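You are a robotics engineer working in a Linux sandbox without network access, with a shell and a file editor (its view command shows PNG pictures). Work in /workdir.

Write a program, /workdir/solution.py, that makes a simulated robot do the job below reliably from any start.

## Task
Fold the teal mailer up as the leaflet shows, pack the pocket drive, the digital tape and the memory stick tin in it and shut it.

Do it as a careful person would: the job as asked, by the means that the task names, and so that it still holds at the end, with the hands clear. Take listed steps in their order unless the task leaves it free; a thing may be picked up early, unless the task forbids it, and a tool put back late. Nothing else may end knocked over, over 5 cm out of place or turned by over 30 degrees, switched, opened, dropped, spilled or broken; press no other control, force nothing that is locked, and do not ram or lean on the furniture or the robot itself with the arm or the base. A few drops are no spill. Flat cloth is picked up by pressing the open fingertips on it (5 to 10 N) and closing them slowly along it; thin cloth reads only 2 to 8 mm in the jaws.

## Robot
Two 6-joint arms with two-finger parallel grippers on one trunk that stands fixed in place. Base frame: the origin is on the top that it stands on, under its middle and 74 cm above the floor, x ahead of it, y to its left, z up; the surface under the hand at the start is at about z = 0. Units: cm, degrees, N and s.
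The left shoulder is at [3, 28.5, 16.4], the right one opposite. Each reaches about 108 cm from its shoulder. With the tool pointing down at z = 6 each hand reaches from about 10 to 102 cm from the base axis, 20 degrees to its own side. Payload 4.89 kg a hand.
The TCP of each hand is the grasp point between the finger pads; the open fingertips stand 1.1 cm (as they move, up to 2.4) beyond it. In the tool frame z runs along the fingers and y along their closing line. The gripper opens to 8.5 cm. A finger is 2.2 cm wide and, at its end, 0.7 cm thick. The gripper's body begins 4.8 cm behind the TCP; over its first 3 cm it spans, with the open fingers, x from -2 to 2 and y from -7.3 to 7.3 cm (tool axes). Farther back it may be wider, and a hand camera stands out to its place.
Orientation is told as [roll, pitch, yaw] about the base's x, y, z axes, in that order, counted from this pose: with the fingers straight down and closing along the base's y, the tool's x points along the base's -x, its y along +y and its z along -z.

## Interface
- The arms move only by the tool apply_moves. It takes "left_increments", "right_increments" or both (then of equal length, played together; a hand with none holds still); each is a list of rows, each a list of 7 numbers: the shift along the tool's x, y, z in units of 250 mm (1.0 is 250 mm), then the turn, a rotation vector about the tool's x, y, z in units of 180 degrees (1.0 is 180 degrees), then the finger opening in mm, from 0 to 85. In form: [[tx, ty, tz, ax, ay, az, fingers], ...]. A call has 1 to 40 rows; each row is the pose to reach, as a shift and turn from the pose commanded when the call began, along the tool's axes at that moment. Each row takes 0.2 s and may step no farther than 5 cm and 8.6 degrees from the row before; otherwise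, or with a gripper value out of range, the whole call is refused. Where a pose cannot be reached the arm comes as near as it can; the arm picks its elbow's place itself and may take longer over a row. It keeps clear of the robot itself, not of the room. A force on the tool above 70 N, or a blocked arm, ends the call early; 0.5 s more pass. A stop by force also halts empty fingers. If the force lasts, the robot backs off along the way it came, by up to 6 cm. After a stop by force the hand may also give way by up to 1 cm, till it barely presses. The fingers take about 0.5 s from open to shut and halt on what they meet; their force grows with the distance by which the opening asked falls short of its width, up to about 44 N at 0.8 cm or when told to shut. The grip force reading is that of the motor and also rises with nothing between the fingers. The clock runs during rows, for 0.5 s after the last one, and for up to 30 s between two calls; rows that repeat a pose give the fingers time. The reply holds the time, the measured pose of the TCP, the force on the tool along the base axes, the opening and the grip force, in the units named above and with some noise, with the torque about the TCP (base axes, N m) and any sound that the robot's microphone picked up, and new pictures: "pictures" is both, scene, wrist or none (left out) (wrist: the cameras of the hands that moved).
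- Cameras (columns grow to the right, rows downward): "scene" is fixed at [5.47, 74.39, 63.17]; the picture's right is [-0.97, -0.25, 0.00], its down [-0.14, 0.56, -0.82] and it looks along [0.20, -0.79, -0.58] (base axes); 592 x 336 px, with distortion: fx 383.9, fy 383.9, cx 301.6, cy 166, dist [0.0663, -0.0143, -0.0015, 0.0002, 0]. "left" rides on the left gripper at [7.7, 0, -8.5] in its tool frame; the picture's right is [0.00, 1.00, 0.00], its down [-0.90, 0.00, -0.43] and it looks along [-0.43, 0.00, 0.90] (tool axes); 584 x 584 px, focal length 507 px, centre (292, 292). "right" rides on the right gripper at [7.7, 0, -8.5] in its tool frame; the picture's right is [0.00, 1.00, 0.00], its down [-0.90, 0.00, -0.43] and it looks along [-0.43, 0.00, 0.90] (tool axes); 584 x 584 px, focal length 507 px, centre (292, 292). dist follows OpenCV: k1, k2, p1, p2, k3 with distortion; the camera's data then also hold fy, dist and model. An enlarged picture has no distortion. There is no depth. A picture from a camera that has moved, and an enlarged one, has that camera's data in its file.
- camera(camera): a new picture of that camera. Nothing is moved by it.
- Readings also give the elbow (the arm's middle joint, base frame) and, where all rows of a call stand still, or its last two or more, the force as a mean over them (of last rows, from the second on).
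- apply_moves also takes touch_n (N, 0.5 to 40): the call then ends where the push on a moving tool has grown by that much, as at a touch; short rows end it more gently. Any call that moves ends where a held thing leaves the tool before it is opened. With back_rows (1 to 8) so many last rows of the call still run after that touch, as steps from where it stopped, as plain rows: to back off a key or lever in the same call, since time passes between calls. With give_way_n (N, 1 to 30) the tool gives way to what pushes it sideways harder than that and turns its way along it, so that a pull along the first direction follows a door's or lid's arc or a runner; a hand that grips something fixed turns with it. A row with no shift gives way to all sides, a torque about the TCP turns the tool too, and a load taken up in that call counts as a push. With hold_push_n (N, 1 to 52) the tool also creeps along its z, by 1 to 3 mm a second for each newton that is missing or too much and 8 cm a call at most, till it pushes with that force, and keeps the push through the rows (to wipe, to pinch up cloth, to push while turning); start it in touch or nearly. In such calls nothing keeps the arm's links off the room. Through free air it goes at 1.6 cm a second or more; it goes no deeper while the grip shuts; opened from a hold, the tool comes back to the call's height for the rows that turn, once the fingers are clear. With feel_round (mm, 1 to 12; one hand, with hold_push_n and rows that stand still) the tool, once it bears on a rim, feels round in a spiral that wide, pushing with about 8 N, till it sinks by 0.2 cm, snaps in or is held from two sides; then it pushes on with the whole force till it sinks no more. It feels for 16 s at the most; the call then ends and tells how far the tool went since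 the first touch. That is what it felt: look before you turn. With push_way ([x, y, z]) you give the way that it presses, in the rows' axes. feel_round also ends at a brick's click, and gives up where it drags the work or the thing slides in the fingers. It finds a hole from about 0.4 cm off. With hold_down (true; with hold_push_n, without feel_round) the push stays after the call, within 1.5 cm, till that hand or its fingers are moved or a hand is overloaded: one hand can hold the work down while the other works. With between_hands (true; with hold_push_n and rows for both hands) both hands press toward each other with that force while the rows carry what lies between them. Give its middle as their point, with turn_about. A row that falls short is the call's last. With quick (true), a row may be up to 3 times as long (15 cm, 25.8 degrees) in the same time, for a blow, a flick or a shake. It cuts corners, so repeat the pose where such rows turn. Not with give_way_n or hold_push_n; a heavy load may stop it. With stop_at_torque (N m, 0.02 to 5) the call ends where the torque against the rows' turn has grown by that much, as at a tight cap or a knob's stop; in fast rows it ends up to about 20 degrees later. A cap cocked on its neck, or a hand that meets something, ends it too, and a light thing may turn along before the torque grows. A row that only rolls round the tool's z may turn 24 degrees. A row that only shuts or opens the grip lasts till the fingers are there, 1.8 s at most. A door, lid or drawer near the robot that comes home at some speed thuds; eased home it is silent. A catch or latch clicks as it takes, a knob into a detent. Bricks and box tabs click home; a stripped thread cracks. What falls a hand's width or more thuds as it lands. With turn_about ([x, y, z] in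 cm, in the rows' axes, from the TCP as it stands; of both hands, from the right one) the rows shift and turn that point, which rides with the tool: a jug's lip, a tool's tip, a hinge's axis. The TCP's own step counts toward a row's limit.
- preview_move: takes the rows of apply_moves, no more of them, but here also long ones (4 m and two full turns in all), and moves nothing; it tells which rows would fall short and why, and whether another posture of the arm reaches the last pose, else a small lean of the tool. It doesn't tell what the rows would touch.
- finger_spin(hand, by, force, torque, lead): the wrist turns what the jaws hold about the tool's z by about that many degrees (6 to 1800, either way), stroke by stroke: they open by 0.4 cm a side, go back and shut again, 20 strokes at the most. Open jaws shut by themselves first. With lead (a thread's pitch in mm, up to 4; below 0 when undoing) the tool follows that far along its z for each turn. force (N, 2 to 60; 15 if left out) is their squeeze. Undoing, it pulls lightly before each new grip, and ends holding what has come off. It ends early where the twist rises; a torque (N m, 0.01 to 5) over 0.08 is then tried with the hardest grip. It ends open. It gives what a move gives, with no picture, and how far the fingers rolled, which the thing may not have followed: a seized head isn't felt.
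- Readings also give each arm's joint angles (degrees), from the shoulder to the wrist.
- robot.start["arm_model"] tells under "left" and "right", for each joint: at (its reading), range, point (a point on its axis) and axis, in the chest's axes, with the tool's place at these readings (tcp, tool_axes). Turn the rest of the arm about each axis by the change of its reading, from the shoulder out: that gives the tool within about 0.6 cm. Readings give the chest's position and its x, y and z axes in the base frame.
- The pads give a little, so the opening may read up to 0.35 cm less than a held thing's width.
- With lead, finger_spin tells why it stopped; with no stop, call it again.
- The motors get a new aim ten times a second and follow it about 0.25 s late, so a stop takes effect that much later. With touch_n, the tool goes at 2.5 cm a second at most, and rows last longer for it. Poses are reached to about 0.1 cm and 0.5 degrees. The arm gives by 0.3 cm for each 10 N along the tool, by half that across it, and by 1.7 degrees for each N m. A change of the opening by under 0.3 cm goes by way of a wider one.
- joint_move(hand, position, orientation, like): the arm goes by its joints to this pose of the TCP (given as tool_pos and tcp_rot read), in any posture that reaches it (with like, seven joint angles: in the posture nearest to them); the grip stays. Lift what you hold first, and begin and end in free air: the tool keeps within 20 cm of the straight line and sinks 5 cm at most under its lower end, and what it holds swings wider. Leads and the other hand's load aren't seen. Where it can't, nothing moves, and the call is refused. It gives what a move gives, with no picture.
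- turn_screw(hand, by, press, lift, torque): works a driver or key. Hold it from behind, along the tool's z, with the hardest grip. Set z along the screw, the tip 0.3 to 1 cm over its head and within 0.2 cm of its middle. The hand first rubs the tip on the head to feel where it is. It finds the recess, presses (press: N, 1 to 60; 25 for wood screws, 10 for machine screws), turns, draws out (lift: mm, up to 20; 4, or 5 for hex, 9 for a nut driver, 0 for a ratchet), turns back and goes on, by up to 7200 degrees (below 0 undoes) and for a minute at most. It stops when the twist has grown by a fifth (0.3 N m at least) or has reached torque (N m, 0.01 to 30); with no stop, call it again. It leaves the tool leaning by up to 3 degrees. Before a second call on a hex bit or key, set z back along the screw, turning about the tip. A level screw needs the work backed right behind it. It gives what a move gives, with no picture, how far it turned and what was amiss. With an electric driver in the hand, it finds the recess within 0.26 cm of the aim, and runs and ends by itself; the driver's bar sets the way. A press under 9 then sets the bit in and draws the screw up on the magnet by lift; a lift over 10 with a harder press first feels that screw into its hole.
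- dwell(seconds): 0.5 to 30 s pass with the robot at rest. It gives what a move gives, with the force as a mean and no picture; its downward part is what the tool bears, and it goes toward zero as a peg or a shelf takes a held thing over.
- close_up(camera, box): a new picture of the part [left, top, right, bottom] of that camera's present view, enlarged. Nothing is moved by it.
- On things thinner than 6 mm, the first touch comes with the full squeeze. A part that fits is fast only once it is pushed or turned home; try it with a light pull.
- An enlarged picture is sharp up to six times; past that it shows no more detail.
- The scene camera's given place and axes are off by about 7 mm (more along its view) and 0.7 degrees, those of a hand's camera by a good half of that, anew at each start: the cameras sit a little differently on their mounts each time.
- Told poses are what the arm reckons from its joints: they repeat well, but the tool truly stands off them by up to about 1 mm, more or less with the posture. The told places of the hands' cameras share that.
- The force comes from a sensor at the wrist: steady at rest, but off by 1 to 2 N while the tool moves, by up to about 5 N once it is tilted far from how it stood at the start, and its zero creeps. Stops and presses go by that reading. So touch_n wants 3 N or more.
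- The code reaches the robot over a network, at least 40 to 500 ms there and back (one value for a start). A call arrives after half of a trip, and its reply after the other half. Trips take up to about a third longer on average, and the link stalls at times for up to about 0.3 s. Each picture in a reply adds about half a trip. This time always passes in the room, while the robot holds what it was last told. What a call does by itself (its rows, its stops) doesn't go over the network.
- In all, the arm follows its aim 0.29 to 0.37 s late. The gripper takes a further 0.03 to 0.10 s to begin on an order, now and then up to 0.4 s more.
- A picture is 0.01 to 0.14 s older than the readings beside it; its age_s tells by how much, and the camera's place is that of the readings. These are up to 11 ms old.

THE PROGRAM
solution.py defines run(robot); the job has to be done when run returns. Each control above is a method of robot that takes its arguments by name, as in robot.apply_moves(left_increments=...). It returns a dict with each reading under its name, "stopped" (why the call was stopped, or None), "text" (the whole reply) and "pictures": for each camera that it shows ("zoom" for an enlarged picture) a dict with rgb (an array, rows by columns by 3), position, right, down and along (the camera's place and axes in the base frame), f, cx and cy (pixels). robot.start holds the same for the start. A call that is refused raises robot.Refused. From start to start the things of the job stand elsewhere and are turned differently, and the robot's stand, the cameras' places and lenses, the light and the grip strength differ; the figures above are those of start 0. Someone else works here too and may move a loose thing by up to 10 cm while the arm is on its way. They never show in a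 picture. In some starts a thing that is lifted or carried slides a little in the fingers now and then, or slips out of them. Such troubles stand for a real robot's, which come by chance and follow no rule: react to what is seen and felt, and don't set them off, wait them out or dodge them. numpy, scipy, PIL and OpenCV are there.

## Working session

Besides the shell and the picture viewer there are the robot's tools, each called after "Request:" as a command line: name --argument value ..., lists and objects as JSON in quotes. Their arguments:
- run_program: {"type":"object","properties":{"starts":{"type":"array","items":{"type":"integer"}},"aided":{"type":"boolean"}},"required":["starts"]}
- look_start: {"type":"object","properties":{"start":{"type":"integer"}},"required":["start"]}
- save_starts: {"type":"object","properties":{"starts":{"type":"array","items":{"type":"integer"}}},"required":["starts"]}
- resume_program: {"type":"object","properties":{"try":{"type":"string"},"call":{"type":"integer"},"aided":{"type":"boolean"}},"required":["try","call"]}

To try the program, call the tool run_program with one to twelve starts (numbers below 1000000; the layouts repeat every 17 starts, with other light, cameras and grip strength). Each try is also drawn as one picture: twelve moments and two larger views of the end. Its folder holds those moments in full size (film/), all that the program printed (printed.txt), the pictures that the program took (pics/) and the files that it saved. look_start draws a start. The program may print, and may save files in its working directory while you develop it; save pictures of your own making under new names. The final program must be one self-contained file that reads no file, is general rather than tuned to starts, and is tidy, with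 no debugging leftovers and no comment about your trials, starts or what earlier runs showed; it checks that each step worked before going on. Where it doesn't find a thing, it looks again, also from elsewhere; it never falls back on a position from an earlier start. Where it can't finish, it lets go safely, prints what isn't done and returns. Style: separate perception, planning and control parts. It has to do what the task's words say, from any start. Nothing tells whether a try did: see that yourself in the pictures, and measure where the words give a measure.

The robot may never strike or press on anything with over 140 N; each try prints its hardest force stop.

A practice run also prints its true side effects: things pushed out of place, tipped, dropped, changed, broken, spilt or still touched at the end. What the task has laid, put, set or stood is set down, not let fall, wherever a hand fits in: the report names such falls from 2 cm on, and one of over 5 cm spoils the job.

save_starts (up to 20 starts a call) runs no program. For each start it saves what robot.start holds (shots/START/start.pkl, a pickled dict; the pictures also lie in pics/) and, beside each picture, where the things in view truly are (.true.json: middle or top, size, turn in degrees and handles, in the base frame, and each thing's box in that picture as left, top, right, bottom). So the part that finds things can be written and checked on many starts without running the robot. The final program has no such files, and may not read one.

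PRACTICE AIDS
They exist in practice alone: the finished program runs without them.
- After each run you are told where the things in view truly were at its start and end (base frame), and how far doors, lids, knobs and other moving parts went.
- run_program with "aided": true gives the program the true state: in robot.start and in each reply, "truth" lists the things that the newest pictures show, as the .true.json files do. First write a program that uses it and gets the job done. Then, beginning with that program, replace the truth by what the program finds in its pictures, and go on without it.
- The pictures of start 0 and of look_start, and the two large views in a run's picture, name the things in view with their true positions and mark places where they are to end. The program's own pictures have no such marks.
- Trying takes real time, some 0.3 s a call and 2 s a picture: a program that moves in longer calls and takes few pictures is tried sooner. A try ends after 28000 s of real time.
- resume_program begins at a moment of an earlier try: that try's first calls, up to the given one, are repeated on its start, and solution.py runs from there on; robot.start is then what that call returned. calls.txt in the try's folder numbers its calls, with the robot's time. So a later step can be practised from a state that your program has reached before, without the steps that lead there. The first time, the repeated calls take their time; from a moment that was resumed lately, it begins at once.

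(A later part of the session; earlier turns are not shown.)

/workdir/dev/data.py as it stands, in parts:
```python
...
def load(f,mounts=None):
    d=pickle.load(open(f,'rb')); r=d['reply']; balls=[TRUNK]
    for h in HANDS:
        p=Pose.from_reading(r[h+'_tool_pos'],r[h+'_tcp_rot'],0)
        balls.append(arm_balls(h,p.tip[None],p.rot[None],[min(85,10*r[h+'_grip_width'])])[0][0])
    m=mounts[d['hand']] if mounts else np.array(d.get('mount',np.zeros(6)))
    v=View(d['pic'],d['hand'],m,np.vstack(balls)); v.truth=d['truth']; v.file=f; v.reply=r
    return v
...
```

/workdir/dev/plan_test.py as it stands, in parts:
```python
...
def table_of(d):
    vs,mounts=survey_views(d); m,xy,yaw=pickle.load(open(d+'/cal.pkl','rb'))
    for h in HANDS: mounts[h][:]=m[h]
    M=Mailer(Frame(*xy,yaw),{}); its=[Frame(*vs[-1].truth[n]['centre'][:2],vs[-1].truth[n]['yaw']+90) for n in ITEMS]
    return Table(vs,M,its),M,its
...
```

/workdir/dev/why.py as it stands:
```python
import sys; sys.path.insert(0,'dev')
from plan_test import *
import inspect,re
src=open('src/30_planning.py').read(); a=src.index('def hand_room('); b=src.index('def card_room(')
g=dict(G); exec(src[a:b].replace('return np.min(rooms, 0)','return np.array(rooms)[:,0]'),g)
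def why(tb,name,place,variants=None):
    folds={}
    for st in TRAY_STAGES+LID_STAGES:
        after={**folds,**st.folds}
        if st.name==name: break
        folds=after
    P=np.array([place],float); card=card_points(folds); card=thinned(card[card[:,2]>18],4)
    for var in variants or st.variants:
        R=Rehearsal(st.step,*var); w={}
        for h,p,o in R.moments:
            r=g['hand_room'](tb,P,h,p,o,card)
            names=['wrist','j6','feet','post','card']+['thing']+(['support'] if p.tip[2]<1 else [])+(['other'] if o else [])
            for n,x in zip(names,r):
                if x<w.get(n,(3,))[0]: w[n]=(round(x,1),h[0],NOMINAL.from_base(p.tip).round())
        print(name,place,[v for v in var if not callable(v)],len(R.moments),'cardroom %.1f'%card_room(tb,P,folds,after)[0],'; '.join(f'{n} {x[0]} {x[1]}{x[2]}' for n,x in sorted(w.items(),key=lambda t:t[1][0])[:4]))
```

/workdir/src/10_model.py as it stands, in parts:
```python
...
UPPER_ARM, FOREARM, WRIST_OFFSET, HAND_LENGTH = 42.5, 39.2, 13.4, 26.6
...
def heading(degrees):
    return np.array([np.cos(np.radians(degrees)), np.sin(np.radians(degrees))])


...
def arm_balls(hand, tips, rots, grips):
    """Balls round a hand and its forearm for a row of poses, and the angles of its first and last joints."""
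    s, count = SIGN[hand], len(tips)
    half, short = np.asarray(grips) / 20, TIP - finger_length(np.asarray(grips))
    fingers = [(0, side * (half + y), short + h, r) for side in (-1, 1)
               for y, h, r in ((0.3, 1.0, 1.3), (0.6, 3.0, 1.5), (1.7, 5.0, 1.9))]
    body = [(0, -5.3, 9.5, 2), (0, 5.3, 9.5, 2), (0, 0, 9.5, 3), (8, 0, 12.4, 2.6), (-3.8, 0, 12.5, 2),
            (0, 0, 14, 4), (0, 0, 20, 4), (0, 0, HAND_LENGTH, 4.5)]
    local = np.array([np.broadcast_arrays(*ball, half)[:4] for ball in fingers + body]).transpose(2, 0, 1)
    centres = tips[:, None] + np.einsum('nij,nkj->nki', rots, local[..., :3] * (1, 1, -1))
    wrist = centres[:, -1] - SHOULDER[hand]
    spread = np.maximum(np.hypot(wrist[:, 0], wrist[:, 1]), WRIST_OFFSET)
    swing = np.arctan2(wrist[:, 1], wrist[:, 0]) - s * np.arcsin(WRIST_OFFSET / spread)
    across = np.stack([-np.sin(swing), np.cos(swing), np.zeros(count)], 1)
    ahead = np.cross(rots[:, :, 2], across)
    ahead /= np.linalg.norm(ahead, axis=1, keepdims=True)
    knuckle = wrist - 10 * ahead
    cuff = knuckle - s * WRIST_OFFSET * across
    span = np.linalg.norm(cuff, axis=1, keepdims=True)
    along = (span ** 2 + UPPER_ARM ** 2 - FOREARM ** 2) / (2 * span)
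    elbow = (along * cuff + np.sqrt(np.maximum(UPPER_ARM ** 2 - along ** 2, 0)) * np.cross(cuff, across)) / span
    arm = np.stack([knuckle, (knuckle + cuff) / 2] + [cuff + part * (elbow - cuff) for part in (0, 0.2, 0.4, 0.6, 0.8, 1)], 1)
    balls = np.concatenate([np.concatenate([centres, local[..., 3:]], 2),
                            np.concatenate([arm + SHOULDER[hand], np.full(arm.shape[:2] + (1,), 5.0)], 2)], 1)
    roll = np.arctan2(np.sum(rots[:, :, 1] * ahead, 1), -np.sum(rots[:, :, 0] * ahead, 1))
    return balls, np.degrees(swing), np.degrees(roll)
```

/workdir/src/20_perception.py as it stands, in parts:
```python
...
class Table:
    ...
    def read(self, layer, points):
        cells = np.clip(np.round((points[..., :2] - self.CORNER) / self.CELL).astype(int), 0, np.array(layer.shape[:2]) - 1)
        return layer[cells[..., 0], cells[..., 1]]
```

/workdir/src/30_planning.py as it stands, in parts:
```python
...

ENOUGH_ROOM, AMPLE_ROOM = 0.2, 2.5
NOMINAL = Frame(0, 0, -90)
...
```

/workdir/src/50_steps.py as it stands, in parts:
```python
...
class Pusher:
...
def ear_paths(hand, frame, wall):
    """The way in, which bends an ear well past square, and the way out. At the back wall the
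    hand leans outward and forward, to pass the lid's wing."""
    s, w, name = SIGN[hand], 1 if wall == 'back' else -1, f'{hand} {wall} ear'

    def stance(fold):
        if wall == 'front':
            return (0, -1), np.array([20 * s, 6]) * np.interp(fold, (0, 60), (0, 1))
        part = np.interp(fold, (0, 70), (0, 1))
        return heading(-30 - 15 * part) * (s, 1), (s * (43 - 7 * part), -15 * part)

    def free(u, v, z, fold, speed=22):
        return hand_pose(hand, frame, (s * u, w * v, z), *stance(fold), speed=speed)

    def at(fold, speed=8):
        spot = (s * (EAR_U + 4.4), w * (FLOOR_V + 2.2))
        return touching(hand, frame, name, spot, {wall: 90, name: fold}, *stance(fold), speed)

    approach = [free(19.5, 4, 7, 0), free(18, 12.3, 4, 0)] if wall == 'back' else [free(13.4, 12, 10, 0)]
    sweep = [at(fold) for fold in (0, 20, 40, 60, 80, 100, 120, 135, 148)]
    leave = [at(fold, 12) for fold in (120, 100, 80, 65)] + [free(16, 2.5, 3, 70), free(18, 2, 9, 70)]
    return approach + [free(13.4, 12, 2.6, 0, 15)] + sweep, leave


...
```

```bash
cd /workdir && (time python dev/plan_test.py 7 3 10 0 > tmp/p1.txt &  python dev/plan_test.py 1 5 6 13 > tmp/p2.txt; wait); cat tmp/p1.txt tmp/p2.txt
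```

```text
/014_start7 [ 19.59 -12.71] -78
   front wall ['right', -3, -1] room 0.5 1s
   back wall ['right'] room 2.0 by right to [16. -9.] -102 n=8 card 0.9 hand 0.4 2s
   left ears ['left'] room 2.4 by right to [26.5 -9. ] -102 n=10 card 2.0 hand 4.4 3s
   right ears ['right'] room 1.2 by left to [ 13. -12.] 6 n=22 card 2.1 hand 5.1 2s
   right side wall ['right'] room 0.9 0s
   left side wall ['left'] room 3.5 by left to [ 38.5 -15. ] -78 n=20 card 2.1 hand 6.9 3s
   left wing ['left'] room 3.5 0s
   right wing ['right'] room 1.0 0s
   tuck flap ['left'] room 3.5 0s
   lid ['right'] room 2.3 by left to [ 28. -15.] -78 n=10 card 4.5 hand 10.1 3s
/032_start0 [22.08 10.39] 161
   front wall ['left', -6, -1] room 2.1 0s
   back wall ['left'] room 1.6 by right to [19.  9.] -96 n=20 card 2.3 hand 1.5 2s
   left ears ['left'] room 2.7 by left to [38.5 10.5] -102 n=16 card 2.7 hand 3.7 4s
   right ears ['right'] room 0.9 0s
   right side wall ['right'] room 1.3 0s
   left side wall ['left'] room 2.6 by left to [32.5 -1.5] -96 n=11 card 2.7 hand 11.7 5s
   left wing ['left'] room 3.5 0s
   right wing ['right'] room 2.3 0s
   tuck flap ['right'] room 3.5 0s
   lid ['right'] room 2.1 0s
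032_start10 [ 19.56 -13.21] -55
   front wall ['right', -6, -1] room 1.4 by None to [ 17.5 -16.5] -78 n=7 card 1.5 9s
   back wall ['left'] room 2.7 by left to [ 19.  -22.5] -54 n=7 card 1.5 hand 2.6 2s
   left ears ['left'] room 2.5 by left to [ 29.5 -18. ] -84 n=10 card 3.5 hand 6.9 3s
   right ears ['right'] room 1.2 by left to [ 13. -12.] 6 n=19 card 2.1 hand 5.9 2s
   right side wall ['right'] room 0.9 0s
   left side wall ['left'] room 1.5 by left to [ 37. -12.] -96 n=21 card 2.1 hand 6.9 3s
   left wing ['left'] room 1.3 0s
   right wing ['right'] room 1.6 0s
   tuck flap ['right'] room 3.5 0s
   lid ['right'] room 3.5 by left to [ 25. -12.] -90 n=11 card 6.0 hand 6.7 4s
/032_start3 [15.06 -7.01] -110
   front wall ['left', -6, 1] room 2.1 by None to [22. -9.] -138 n=10 card 1.0 11s
   back wall ['right'] room 2.1 by right to [16. -9.] -102 n=9 card 2.2 hand 1.7 2s
   left ears ['left'] room 2.5 by right to [26.5 -9. ] -102 n=10 card 2.2 hand 4.8 2s
   right ears ['right'] room 1.2 by left to [ 13. -12.] 6 n=22 card 2.1 hand 5.6 2s
   right side wall ['right'] room 0.9 0s
   left side wall ['left'] room 1.3 by left to [ 35.5 -10.5] -84 n=19 card 2.1 hand 6.9 3s
   left wing ['left'] room 2.4 0s
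   right wing ['right'] room 1.0 0s
   tuck flap ['right'] room 3.5 0s
   lid ['right'] room 2.5 by left to [26.5 -9. ] -90 n=9 card 8.5 hand 6.3 3s
/014_start1 [16.82 -6.25] -73
   front wall ['right', -6, -1] room 1.4 by None to [ 17.5 -16.5] -78 n=10 card 1.3 12s
   back wall ['left'] room 2.6 by left to [ 19.  -19.5] -54 n=7 card 2.4 hand 2.5 2s
   left ears ['left'] room 2.5 by left to [ 29.5 -18. ] -84 n=10 card 5.1 hand 8.3 3s
   right ears ['right'] room 1.2 by left to [ 13. -12.] 6 n=19 card 2.1 hand 5.9 2s
   right side wall ['right'] room 0.9 0s
   left side wall ['left'] room 2.2 by left to [ 37. -12.] -84 n=19 card 2.1 hand 6.9 3s
   left wing ['left'] room 2.7 0s
   right wing ['right'] room 1.0 0s
   tuck flap ['right'] room 3.5 0s
   lid ['right'] room 2.5 by left to [ 26.5 -12. ] -90 n=10 card 6.5 hand 7.9 4s
/014_start6 [23.5   9.37] 139
   front wall ['left', -3, -1] room 2.1 1s
   back wall ['left'] room 1.5 by right to [19.  9.] -96 n=24 card 2.2 hand 1.5 2s
   left ears ['left'] room 1.6 by left to [38.5 10.5] -102 n=16 card 1.6 hand 3.7 4s
   right ears ['right'] room 0.8 0s
   right side wall ['right'] room 1.3 0s
   left side wall ['left'] room 1.5 by left to [31.  0.] -96 n=10 card 2.0 hand 11.0 4s
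   left wing ['left'] room 2.0 0s
   right wing ['right'] room 1.7 0s
   tuck flap ['left'] room 3.5 0s
   lid ['right'] room 2.0 0s
032_start13 [17.7   6.22] 133
   front wall ['left', -6, -1] room 2.1 0s
   back wall ['left'] room 0.4 by right to [19.  9.] -108 n=24 card 2.4 hand 0.3 2s
   left ears ['left'] room 2.3 by left to [28.  0.] -108 n=9 card 3.6 hand 3.1 4s
   right ears ['right'] room 1.8 by left to [31.  10.5] -90 n=10 card 2.7 hand 7.4 3s
   right side wall ['right'] room 1.1 0s
   left side wall ['left'] room 2.6 by left to [23.5 -4.5] -108 n=13 card 2.7 hand 4.4 3s
   left wing ['left'] room 3.9 0s
   right wing ['right'] room 2.4 by left to [28.   1.5] -90 n=7 card 4.0 hand 4.5 5s
   tuck flap ['left'] room 3.5 0s
   lid ['right'] room 2.6 0s
/032_start5 [17.75 -5.69] -59
   front wall ['right', 6, -1] room 1.1 by None to [19.  -7.5] -90 n=8 card 2.0 12s
   back wall ['right'] room 2.5 by right to [16.  -7.5] -102 n=5 card 2.0 hand 3.8 2s
   left ears ['left'] room 2.6 by right to [26.5 -9. ] -102 n=10 card 2.5 hand 3.8 3s
   right ears ['right'] room 1.0 by right to [20.5 -1.5] -42 n=14 card 1.0 hand 5.8 2s
   right side wall ['right'] room 1.0 0s
   left side wall ['left'] room 1.7 by right to [ 35.5 -12. ] -84 n=14 card 1.0 hand 8.7 4s
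   left wing ['left'] room 1.7 0s
   right wing ['right'] room 1.3 0s
   tuck flap ['right'] room 3.5 0s
   lid ['right'] room 2.5 by left to [ 28. -12.] -84 n=8 card 8.6 hand 9.5 5s
real	1m16.597s
user	1m10.506s
sys	0m4.816s
```

```bash
cd /workdir && ls runs | tail -20; ls runs/031_start7 runs/031_start7/film runs/031_start7/pics | head -60; ls shots | head -30
```

```text
020_start7
021_start7
022_start7
023_start7
024_start7
025_start7
026_start7
027_start7
028_start7
029_start7
030_start7
031_start7
032_start0
032_start10
032_start13
032_start14
032_start2
032_start3
032_start5
032_start8
runs/031_start7:
calls.txt
film
film.png
log.txt
pics
printed.txt
solution.py

runs/031_start7/film:
00_380s.png
01_383s.png
02_395s.png
03_397s.png
04_399s.png
05_402s.png
06_405s.png
07_407s.png
08_410s.png
09_411s.png
10_413s.png
11_442s.png

runs/031_start7/pics:
192_scene.json
192_scene.png
193_scene.json
193_scene.png
194_scene.json
194_scene.png
195_scene.json
195_scene.png
196_scene.json
196_scene.png
197_scene.json
197_scene.png
198_scene.json
198_scene.png
199_scene.json
199_scene.png
200_scene.json
200_scene.png
201_scene.json
201_scene.png
202_scene.json
202_scene.png
203_scene.json
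203_scene.png
204_scene.json
204_scene.png
205_zoom.json
205_zoom.png
206_scene.json
206_scene.png
207_scene.json
207_scene.png
208_scene.json
208_scene.png
209_scene.json
209_scene.png
0
1
10
11
12
13
14
15
16
2
3
30
4
47
5
6
64
7
8
81
9
98
```

View /workdir/runs/031_start7/film.png

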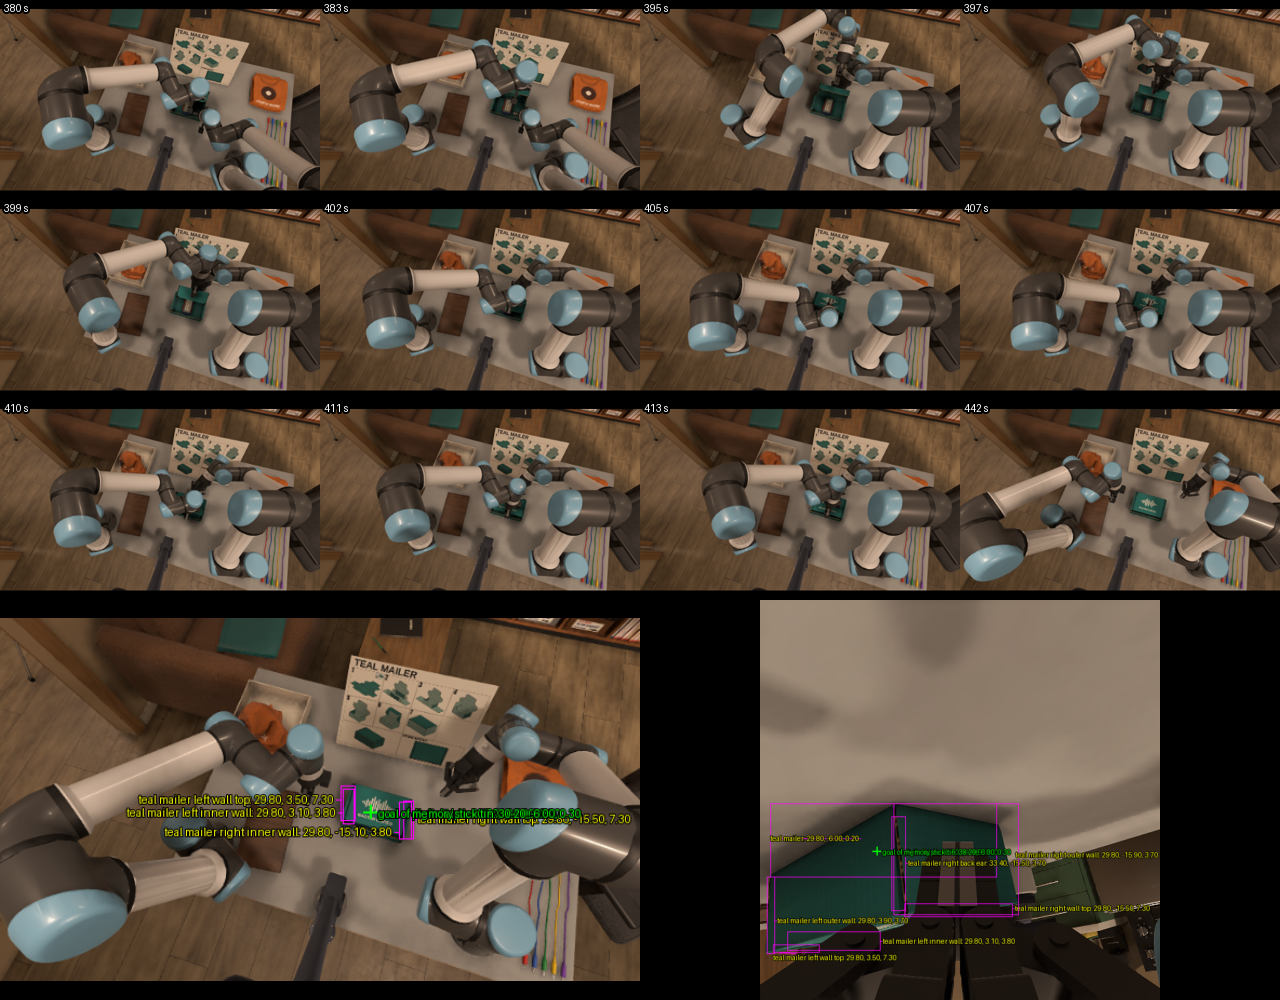

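```bash
cd /workdir && cat > tmp/w1.py <<'E'
import sys; sys.path.insert(0,'dev')
from why import *
tb,M,its=table_of([d for d in SURVEYS if d.endswith('start7')][0])
for pl in [(30,-8,-90),(33,-8,-90),(35,-8,-90),(33,-7,-80),(33,-8,-100)]:
    for n in ['left ears','right ears','right side wall','left side wall','left wing','right wing','tuck flap','lid']:
        why(tb,n,pl)
    print()
E
python tmp/w1.py
```

```text
left ears (30, -8, -90) ['left'] 31 cardroom 2.2 wrist -0.2 l[-16.   2.   3.]; thing 0.9 l[-18.  12.   4.]; post 2.5 l[-13. -12.   3.]
right ears (30, -8, -90) ['right'] 31 cardroom 2.2 wrist -7.0 r[16.  2.  3.]
right side wall (30, -8, -90) ['right'] 32 cardroom 2.2 wrist -3.5 r[24. -1.  1.]; other 2.9 r[ 8. -1.  4.]
left side wall (30, -8, -90) ['left'] 32 cardroom 2.2 thing -1.1 l[-27.  -1.   2.]; wrist -0.8 l[-27.  -1.   2.]
left wing (30, -8, -90) ['left'] 19 cardroom 14.0 wrist 0.9 r[15. -6. 10.]
right wing (30, -8, -90) ['right'] 19 cardroom 14.0 wrist 1.8 r[18. -0. 13.]
tuck flap (30, -8, -90) ['left'] 13 cardroom 14.0 wrist 0.9 r[15. -6. 10.]
tuck flap (30, -8, -90) ['right'] 13 cardroom 14.0 
lid (30, -8, -90) ['left'] 21 cardroom 14.0 thing -0.6 r[0. 9. 2.]; other 1.4 l[ 0.  6. 20.]; wrist 2.4 l[ 0.  7. 28.]
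lid (30, -8, -90) ['right'] 21 cardroom 14.0 thing -1.1 l[0. 9. 2.]

left ears (33, -8, -90) ['left'] 31 cardroom 2.5 thing 0.8 l[-13.  12.   3.]; wrist 2.0 l[-16.   2.   3.]
right ears (33, -8, -90) ['right'] 31 cardroom 2.5 wrist -4.2 r[16.  2.  3.]; thing 1.6 r[18. 12.  4.]
right side wall (33, -8, -90) ['right'] 32 cardroom 2.5 wrist -0.7 r[24. -1.  1.]; other 2.9 r[ 8. -1.  4.]
left side wall (33, -8, -90) ['left'] 32 cardroom 2.5 thing 0.2 l[-27.  -1.   2.]; wrist 1.7 l[-27.  -1.   2.]
left wing (33, -8, -90) ['left'] 19 cardroom 11.0 wrist 2.2 r[15. -6. 10.]
right wing (33, -8, -90) ['right'] 19 cardroom 11.0 
tuck flap (33, -8, -90) ['left'] 13 cardroom 11.0 wrist 2.2 r[15. -6. 10.]
tuck flap (33, -8, -90) ['right'] 13 cardroom 11.0 
lid (33, -8, -90) ['left'] 21 cardroom 11.0 thing -2.6 r[0. 9. 2.]; wrist 0.2 l[ 0.  7. 28.]; other 1.3 l[ 0.  6. 20.]
lid (33, -8, -90) ['right'] 21 cardroom 11.0 thing -2.6 l[0. 9. 2.]

left ears (35, -8, -90) ['left'] 31 cardroom 2.7 thing -0.7 l[-13.  12.   3.]
right ears (35, -8, -90) ['right'] 31 cardroom 2.7 wrist -2.3 r[16.  2.  3.]; thing 0.7 r[18. 12.  4.]
right side wall (35, -8, -90) ['right'] 32 cardroom 2.7 wrist 1.2 r[24. -1.  1.]; other 2.9 r[ 8. -1.  4.]
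left side wall (35, -8, -90) ['left'] 32 cardroom 2.7 thing -0.2 l[-27.  -1.   2.]
left wing (35, -8, -90) ['left'] 19 cardroom 9.0 
right wing (35, -8, -90) ['right'] 19 cardroom 9.0 thing 2.9 r[19. 10. 12.]
tuck flap (35, -8, -90) ['left'] 13 cardroom 9.0 
tuck flap (35, -8, -90) ['right'] 13 cardroom 9.0 
lid (35, -8, -90) ['left'] 21 cardroom 9.0 thing -2.6 r[0. 9. 2.]; wrist -1.3 l[ 0.  7. 28.]; other 1.2 l[ 0.  6. 20.]
lid (35, -8, -90) ['right'] 21 cardroom 9.0 thing -2.6 l[0. 9. 2.]

left ears (33, -7, -80) ['left'] 31 cardroom 2.3 wrist -1.8 l[-16.   2.   3.]; thing -0.5 l[-18.  12.   4.]; post 1.9 l[-13. -12.   3.]
right ears (33, -7, -80) ['right'] 31 cardroom 2.3 thing -0.8 r[13. 12.  3.]; wrist 0.5 r[10.  2.  2.]
right side wall (33, -7, -80) ['right'] 32 cardroom 2.3 other 2.9 r[ 8. -1.  4.]
left side wall (33, -7, -80) ['left'] 32 cardroom 2.3 wrist -3.9 l[-27.  -1.   2.]; thing -1.1 l[-27.  -1.   2.]
left wing (33, -7, -80) ['left'] 19 cardroom 9.5 thing 2.9 l[-19.  10.  12.]
right wing (33, -7, -80) ['right'] 19 cardroom 9.5 
tuck flap (33, -7, -80) ['left'] 13 cardroom 10.0 
tuck flap (33, -7, -80) ['right'] 13 cardroom 10.0 
lid (33, -7, -80) ['left'] 21 cardroom 10.5 thing -2.9 r[13. 10.  5.]; other 0.5 l[ 0.  6. 20.]
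lid (33, -7, -80) ['right'] 21 cardroom 10.5 thing -2.6 l[0. 9. 2.]

left ears (33, -8, -100) ['left'] 31 cardroom 3.1 thing -0.8 l[-13.  12.   3.]
right ears (33, -8, -100) ['right'] 31 cardroom 3.1 wrist -9.0 r[16.  2.  3.]; thing 1.9 r[18. 12.  4.]; feet 2.5 r[11.  2.  2.]
right side wall (33, -8, -100) ['right'] 32 cardroom 3.1 wrist -6.4 r[24. -1.  1.]; other 2.9 r[ 8. -1.  4.]
left side wall (33, -8, -100) ['left'] 32 cardroom 3.1 thing -0.2 l[-27.  -1.   2.]; wrist 2.7 r[15. -6. 10.]
left wing (33, -8, -100) ['left'] 19 cardroom 9.0 wrist 2.7 r[15. -6. 10.]
right wing (33, -8, -100) ['right'] 19 cardroom 9.5 wrist -0.1 r[18. -0. 13.]
tuck flap (33, -8, -100) ['left'] 13 cardroom 9.5 wrist 2.7 r[15. -6. 10.]
tuck flap (33, -8, -100) ['right'] 13 cardroom 9.5 
lid (33, -8, -100) ['left'] 21 cardroom 10.0 wrist -3.0 l[ 0.  7. 28.]; thing -2.1 r[0. 9. 2.]; other 2.3 l[ 0.  6. 20.]
lid (33, -8, -100) ['right'] 21 cardroom 10.0 thing -3.0 l[-13.  10.   5.]; other 2.5 r[ 0.  6. 20.]
```

```bash
cd /workdir && python - <<'E'
import re
s=open('src/50_steps.py').read()
s=s.replace("""            return (0, -1), np.array([20 * s, 6]) * np.interp(fold, (0, 60), (0, 1))""","""            return (0, -1), (s * np.interp(fold, (0, 70), (-10, 20)), np.interp(fold, (0, 70), (0, 6)))""")
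s=s.replace("[free(16, 2.5, 3, 70), free(18, 2, 9, 70)]","[free(15.5, 3, 3.5, 35), free(17, 3, 9, 20)]")
s=s.replace("[free(19.5, 4, 7, 0), free(18, 12.3, 4, 0)] if wall == 'back' else [free(13.4, 12, 10, 0)]","[free(19.5, 4, 7, 0), free(18, 11.7, 4, 0)] if wall == 'back' else [free(13.4, 11.7, 10, 0)]")
s=s.replace("free(13.4, 12, 2.6, 0, 15)","free(13.4, 11.6, 2.6, 0, 15)")
open('src/50_steps.py','w').write(s)
E
cat > tmp/w1.py <<'E'
import sys; sys.path.insert(0,'dev')
from why import *
tb,M,its=table_of([d for d in SURVEYS if d.endswith('start7')][0])
for pl in [(33,-7,-80),(31,-7,-72),(29,-6,-66),(27,-5,-60),(25,-4,-54),(22,-2,-45)]:
    for n in ['right ears','right side wall']:
        why(tb,n,pl)
E
python tmp/w1.py
```

```text
right ears (33, -7, -80) ['right'] 31 cardroom 2.3 thing -0.7 r[13. 12.  3.]; wrist 0.5 r[10.  2.  2.]
right side wall (33, -7, -80) ['right'] 32 cardroom 2.3 other 2.9 r[ 8. -1.  4.]
right ears (31, -7, -72) ['right'] 31 cardroom 1.5 thing -0.8 r[13. 12.  3.]; wrist 2.0 r[10.  2.  2.]
right side wall (31, -7, -72) ['right'] 32 cardroom 1.5 thing 1.3 r[27. -1.  2.]; other 2.9 r[ 8. -1.  4.]
right ears (29, -6, -66) ['right'] 31 cardroom 0.0 thing -0.8 r[13. 12.  3.]; wrist 2.3 r[ 13. -12.   3.]
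right side wall (29, -6, -66) ['right'] 32 cardroom 0.0 thing 1.8 r[27. -1.  2.]; other 2.9 r[ 8. -1.  4.]
right ears (27, -5, -60) ['right'] 31 cardroom -1.0 thing -0.7 r[13. 12.  3.]; wrist 2.3 r[ 13. -12.   3.]
right side wall (27, -5, -60) ['right'] 32 cardroom -1.0 thing 2.0 r[27. -1.  2.]; other 2.9 r[ 8. -1.  4.]
right ears (25, -4, -54) ['right'] 31 cardroom -1.0 thing 0.4 r[13. 12.  3.]; wrist 2.4 r[ 13. -12.   3.]
right side wall (25, -4, -54) ['right'] 32 cardroom -1.0 other 2.9 r[ 8. -1.  4.]
right ears (22, -2, -45) ['right'] 31 cardroom -2.0 thing 0.7 r[18. 12.  4.]; post 2.8 l[-16.  -2.  10.]
right side wall (22, -2, -45) ['right'] 32 cardroom -2.0 post 2.8 l[-16.  -2.  10.]; other 2.9 r[ 8. -1.  4.]
```

```bash
cd /workdir && python - <<'E'
s=open('src/10_model.py').read()
s=s.replace("""    body = [(0, -5.3, 9.5, 2), (0, 5.3, 9.5, 2), (0, 0, 9.5, 3), (8, 0, 12.4, 2.6), (-3.8, 0, 12.5, 2),
            (0, 0, 14, 4), (0, 0, 20, 4), (0, 0, HAND_LENGTH, 4.5)]""","""    body = [(0, -4.5 - half / 5, 9.5, 2), (0, 4.5 + half / 5, 9.5, 2), (0, 0, 9.5, 3), (8, 0, 12.4, 2.6),
            (-3.8, 0, 12.5, 2), (0, 0, 14, 4), (0, 0, 20, 4), (0, 0, HAND_LENGTH, 4.5)]""")
open('src/10_model.py','w').write(s)
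s=open('src/50_steps.py').read()
s=s.replace("""        part = np.interp(fold, (0, 70), (0, 1))
        return heading(-30 - 15 * part) * (s, 1), (s * (43 - 7 * part), -15 * part)""","""        part = np.interp(fold, (0, 70), (0, 1))
        return heading(-30 - 15 * part) * (s, 1), (s * (43 - 7 * part), np.interp(fold, (-40, 0, 70), (-10, 0, -15)))""")
s=s.replace("[free(19.5, 4, 7, 0), free(18, 11.7, 4, 0)]","[free(19.5, 4, 7, 0), free(18, 11.7, 4, -40)]")
s=s.replace("free(13.4, 11.6, 2.6, 0, 15)","free(13.4, 11.6, 2.6, -40, 15)")
open('src/50_steps.py','w').write(s)
s=open('src/30_planning.py').read()
s=s.replace("ENOUGH_ROOM, AMPLE_ROOM = 0.2, 2.5","ENOUGH_ROOM, AMPLE_ROOM = 0.2, 2.0")
open('src/30_planning.py','w').write(s)
E
python tmp/w1.py; python dev/plan_test.py 7 5 > tmp/p1.txt &  python dev/plan_test.py 6 13 > tmp/p2.txt; wait; cat tmp/p1.txt tmp/p2.txt
```

```text
right ears (33, -7, -80) ['right'] 31 cardroom 2.3 wrist 0.5 r[10.  2.  2.]; thing 1.2 r[18. 12.  4.]
right side wall (33, -7, -80) ['right'] 32 cardroom 2.3 
right ears (31, -7, -72) ['right'] 31 cardroom 1.5 thing 0.6 r[13. 12.  3.]; wrist 2.0 r[10.  2.  2.]
right side wall (31, -7, -72) ['right'] 32 cardroom 1.5 thing 2.4 r[27. -1.  2.]
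right ears (29, -6, -66) ['right'] 31 cardroom 0.0 thing 0.8 r[13. 12.  3.]; wrist 2.3 r[ 13. -12.   3.]
right side wall (29, -6, -66) ['right'] 32 cardroom 0.0 thing 2.6 r[27. -1.  2.]
right ears (27, -5, -60) ['right'] 31 cardroom -1.0 thing 1.2 r[13. 12.  3.]; wrist 2.3 r[ 13. -12.   3.]
right side wall (27, -5, -60) ['right'] 32 cardroom -1.0 thing 2.8 r[27. -1.  2.]
right ears (25, -4, -54) ['right'] 31 cardroom -1.0 thing 1.4 r[18. 12.  4.]; wrist 2.4 r[ 13. -12.   3.]
right side wall (25, -4, -54) ['right'] 32 cardroom -1.0 
right ears (22, -2, -45) ['right'] 31 cardroom -2.0 thing 1.5 r[18. 12.  4.]; post 2.8 l[-16.  -2.  10.]
right side wall (22, -2, -45) ['right'] 32 cardroom -2.0 post 2.8 l[-16.  -2.  10.]
/014_start7 [ 19.59 -12.71] -78
   front wall ['right', -3, -1] room 0.5 0s
   back wall ['right'] room 2.0 by right to [16. -9.] -102 n=8 card 0.9 hand 0.4 2s
   left ears ['left'] room 1.9 by right to [25. -9.] -102 n=9 card 2.0 hand 4.8 4s
   right ears ['right'] room 1.2 by left to [38.5 -1.5] -96 n=12 card 2.5 hand 6.0 3s
   right side wall ['right'] room 0.9 0s
   left side wall ['left'] room 1.8 by left to [ 37.  -10.5] -84 n=9 card 3.0 hand 13.4 3s
   left wing ['left'] room 3.4 0s
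   right wing ['right'] room 0.9 0s
   tuck flap ['right'] room 3.5 0s
   lid ['right'] room 1.9 by left to [ 28.  -10.5] -84 n=9 card 7.0 hand 9.3 4s
/032_start5 [17.75 -5.69] -59
   front wall ['right', 6, -1] room 1.1 by None to [19.  -7.5] -90 n=8 card 2.0 11s
   back wall ['right'] room 1.5 by right to [16. -9.] -90 n=5 card 2.0 hand 3.6 2s
   left ears ['left'] room 1.9 by right to [25. -9.] -102 n=9 card 2.5 hand 3.6 2s
   right ears ['right'] room 1.6 by left to [28. -6.] -66 n=9 card 2.0 hand 5.7 2s
   right side wall ['right'] room 2.0 0s
   left side wall ['left'] room 2.2 by left to [ 37. -12.] -90 n=9 card 2.0 hand 7.9 3s
   left wing ['left'] room 2.2 0s
   right wing ['right'] room 1.0 0s
   tuck flap ['right'] room 3.5 0s
   lid ['right'] room 2.7 by left to [ 26.5 -12. ] -90 n=10 card 7.6 hand 8.5 4s
/014_start6 [23.5   9.37] 139
   front wall ['left', -3, -1] room 2.1 1s
   back wall ['left'] room 0.3 by right to [29.5 21. ] -156 n=14 card 1.6 hand 9.6 3s
   left ears ['left'] room 1.6 0s
   right ears ['right'] room 2.4 by right to [29.5 19.5] -102 n=12 card 1.6 hand 9.7 5s
   right side wall ['right'] room 1.4 0s
   left side wall ['left'] room 1.5 by right to [31.  0.] -96 n=16 card 2.0 hand 8.5 6s
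   left wing ['left'] room 2.0 0s
   right wing ['right'] room 1.7 0s
   tuck flap ['left'] room 3.5 0s
   lid ['right'] room 2.0 0s
032_start13 [17.7   6.22] 133
   front wall ['left', -6, -1] room 2.1 0s
   back wall ['left'] room 0.4 by right to [19.  9.] -108 n=24 card 1.7 hand 0.3 2s
   left ears ['left'] room 1.6 by left to [34.  9.] -102 n=13 card 1.6 hand 3.0 4s
   right ears ['right'] room 0.8 0s
   right side wall ['right'] room 1.6 by left to [31. 12.] -90 n=6 card 1.6 hand 6.2 2s
   left side wall ['left'] room 2.6 by left to [23.5 -4.5] -108 n=14 card 1.6 hand 5.1 3s
   left wing ['left'] room 3.9 0s
   right wing ['right'] room 1.9 by left to [28.  0.] -90 n=6 card 2.7 hand 5.1 5s
   tuck flap ['left'] room 3.5 0s
   lid ['right'] room 2.9 0s
```

```bash
cd /workdir && python - <<'E'
import json,glob,numpy as np
for s in range(17):
    T={}
    for f in glob.glob(f'shots/{s}/pics/*.true.json')+glob.glob(f'shots/{s}/*.true.json'):
        d=json.load(open(f))
        for t in (d if isinstance(d,list) else d.get('things',d)): T[t['name']]=t
    N=['pocket drive','digital tape','memory stick tin']
    if not all(n in T for n in N): print(s,'missing',list(T)[:3]); continue
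    W={'pocket drive':(10.5,5.5),'digital tape':(8,5.8),'memory stick tin':(9.5,4.5)}
    out=[]
    for n in N:
        c=np.array(T[n]['centre'][:2]); a=np.radians(T[n]['yaw']); l=np.array([np.cos(a),np.sin(a)]); w=np.array([-l[1],l[0]])
        g=9
        for m in N:
            if m==n: continue
            c2=np.array(T[m]['centre'][:2]); a2=np.radians(T[m]['yaw']); R=np.array([[np.cos(a2),np.sin(a2)],[-np.sin(a2),np.cos(a2)]])
            for sg in(-1,1):
                for x in(-1.5,1.5):
                    p=R@(c+sg*w*W[n][1]/2+x*l-c2); d=np.abs(p)-np.array(W[m])/2; g=min(g,np.linalg.norm(np.maximum(d,0)))
        out.append(f"{c} {T[n]['yaw']:.0f} gap {g:.1f}")
    m=T.get('teal mailer',{}); print(s,m.get('centre'),m.get('yaw'),' | '.join(out))
E
```

```text
0 [21.9, 10.4, 0.2] 161.0 [ 56.3 -11.6] 145 gap 3.0 | [ 51.3 -18.6] 145 gap 3.0 | [ 46.5 -25.5] 145 gap 3.3
1 [16.8, -6.2, 0.2] -73.0 [ 8.7 28.1] -89 gap 3.0 | [17.3 28.2] -89 gap 3.0 | [25.7 28.4] -89 gap 3.3
2 [28.4, 5.2, 0.2] 122.0 [ 58.5 -13.4] 133 gap 2.9 | [ 52.3 -19.3] 133 gap 2.9 | [ 46.2 -25.1] 133 gap 3.3
3 [15.0, -7.1, 0.2] -110.0 [ 8.1 26.2] -89 gap 3.0 | [16.7 26.3] -89 gap 3.0 | [25.1 26.4] -89 gap 3.3
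4 [18.9, -13.9, 0.2] -73.0 [ 9.5 24.1] -83 gap 2.9 | [18.  25.1] -83 gap 2.9 | [26.4 26.1] -83 gap 3.3
5 [17.7, -5.7, 0.2] -60.0 [ 8.1 27.9] -88 gap 3.0 | [16.7 28.2] -88 gap 3.0 | [25.1 28.5] -88 gap 3.3
6 [23.3, 9.5, 0.2] 139.0 [ 57.3 -11.9] 128 gap 3.0 | [ 50.5 -17.2] 128 gap 3.0 | [ 44.  -22.5] 128 gap 3.2
7 [19.6, -12.7, 0.2] -78.0 [ 7.8 25.3] -84 gap 3.0 | [16.4 26.2] -84 gap 3.0 | [24.7 27. ] -84 gap 3.2
8 [15.8, -12.8, 0.2] -79.0 [ 8.3 27.4] -101 gap 3.0 | [16.8 25.8] -101 gap 3.0 | [25.  24.2] -101 gap 3.2
9 [20.0, -6.7, 0.2] -96.0 [ 7.9 28.3] -89 gap 3.0 | [16.5 28.4] -89 gap 3.0 | [24.9 28.6] -89 gap 3.3
10 [19.5, -13.2, 0.2] -55.0 [ 8.8 25.8] -91 gap 3.0 | [17.4 25.7] -91 gap 3.0 | [25.8 25.6] -91 gap 3.3
11 [18.0, -6.8, 0.2] -96.0 [ 7.8 27. ] -97 gap 2.9 | [16.3 26. ] -97 gap 2.9 | [24.7 25. ] -97 gap 3.3
12 [18.6, -12.4, 0.2] -83.0 [ 8.9 25.3] -82 gap 2.9 | [17.4 26.5] -82 gap 2.9 | [25.8 27.6] -82 gap 3.3
13 [17.7, 6.3, 0.2] 133.0 [ 53.3 -15.2] 125 gap 3.0 | [ 46.3 -20.2] 125 gap 3.0 | [ 39.5 -25. ] 125 gap 3.2
14 [16.9, -8.0, 0.2] -102.0 [ 9.9 25.3] -93 gap 3.0 | [18.5 24.9] -93 gap 3.0 | [26.9 24.5] -93 gap 3.3
15 missing ['teal mailer', 'teal mailer inside', 'digital tape']
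16 [16.2, -11.6, 0.2] -100.0 [ 8.8 27.8] -90 gap 2.9 | [17.4 27.8] -90 gap 2.9 | [25.8 27.8] -90 gap 3.3
```

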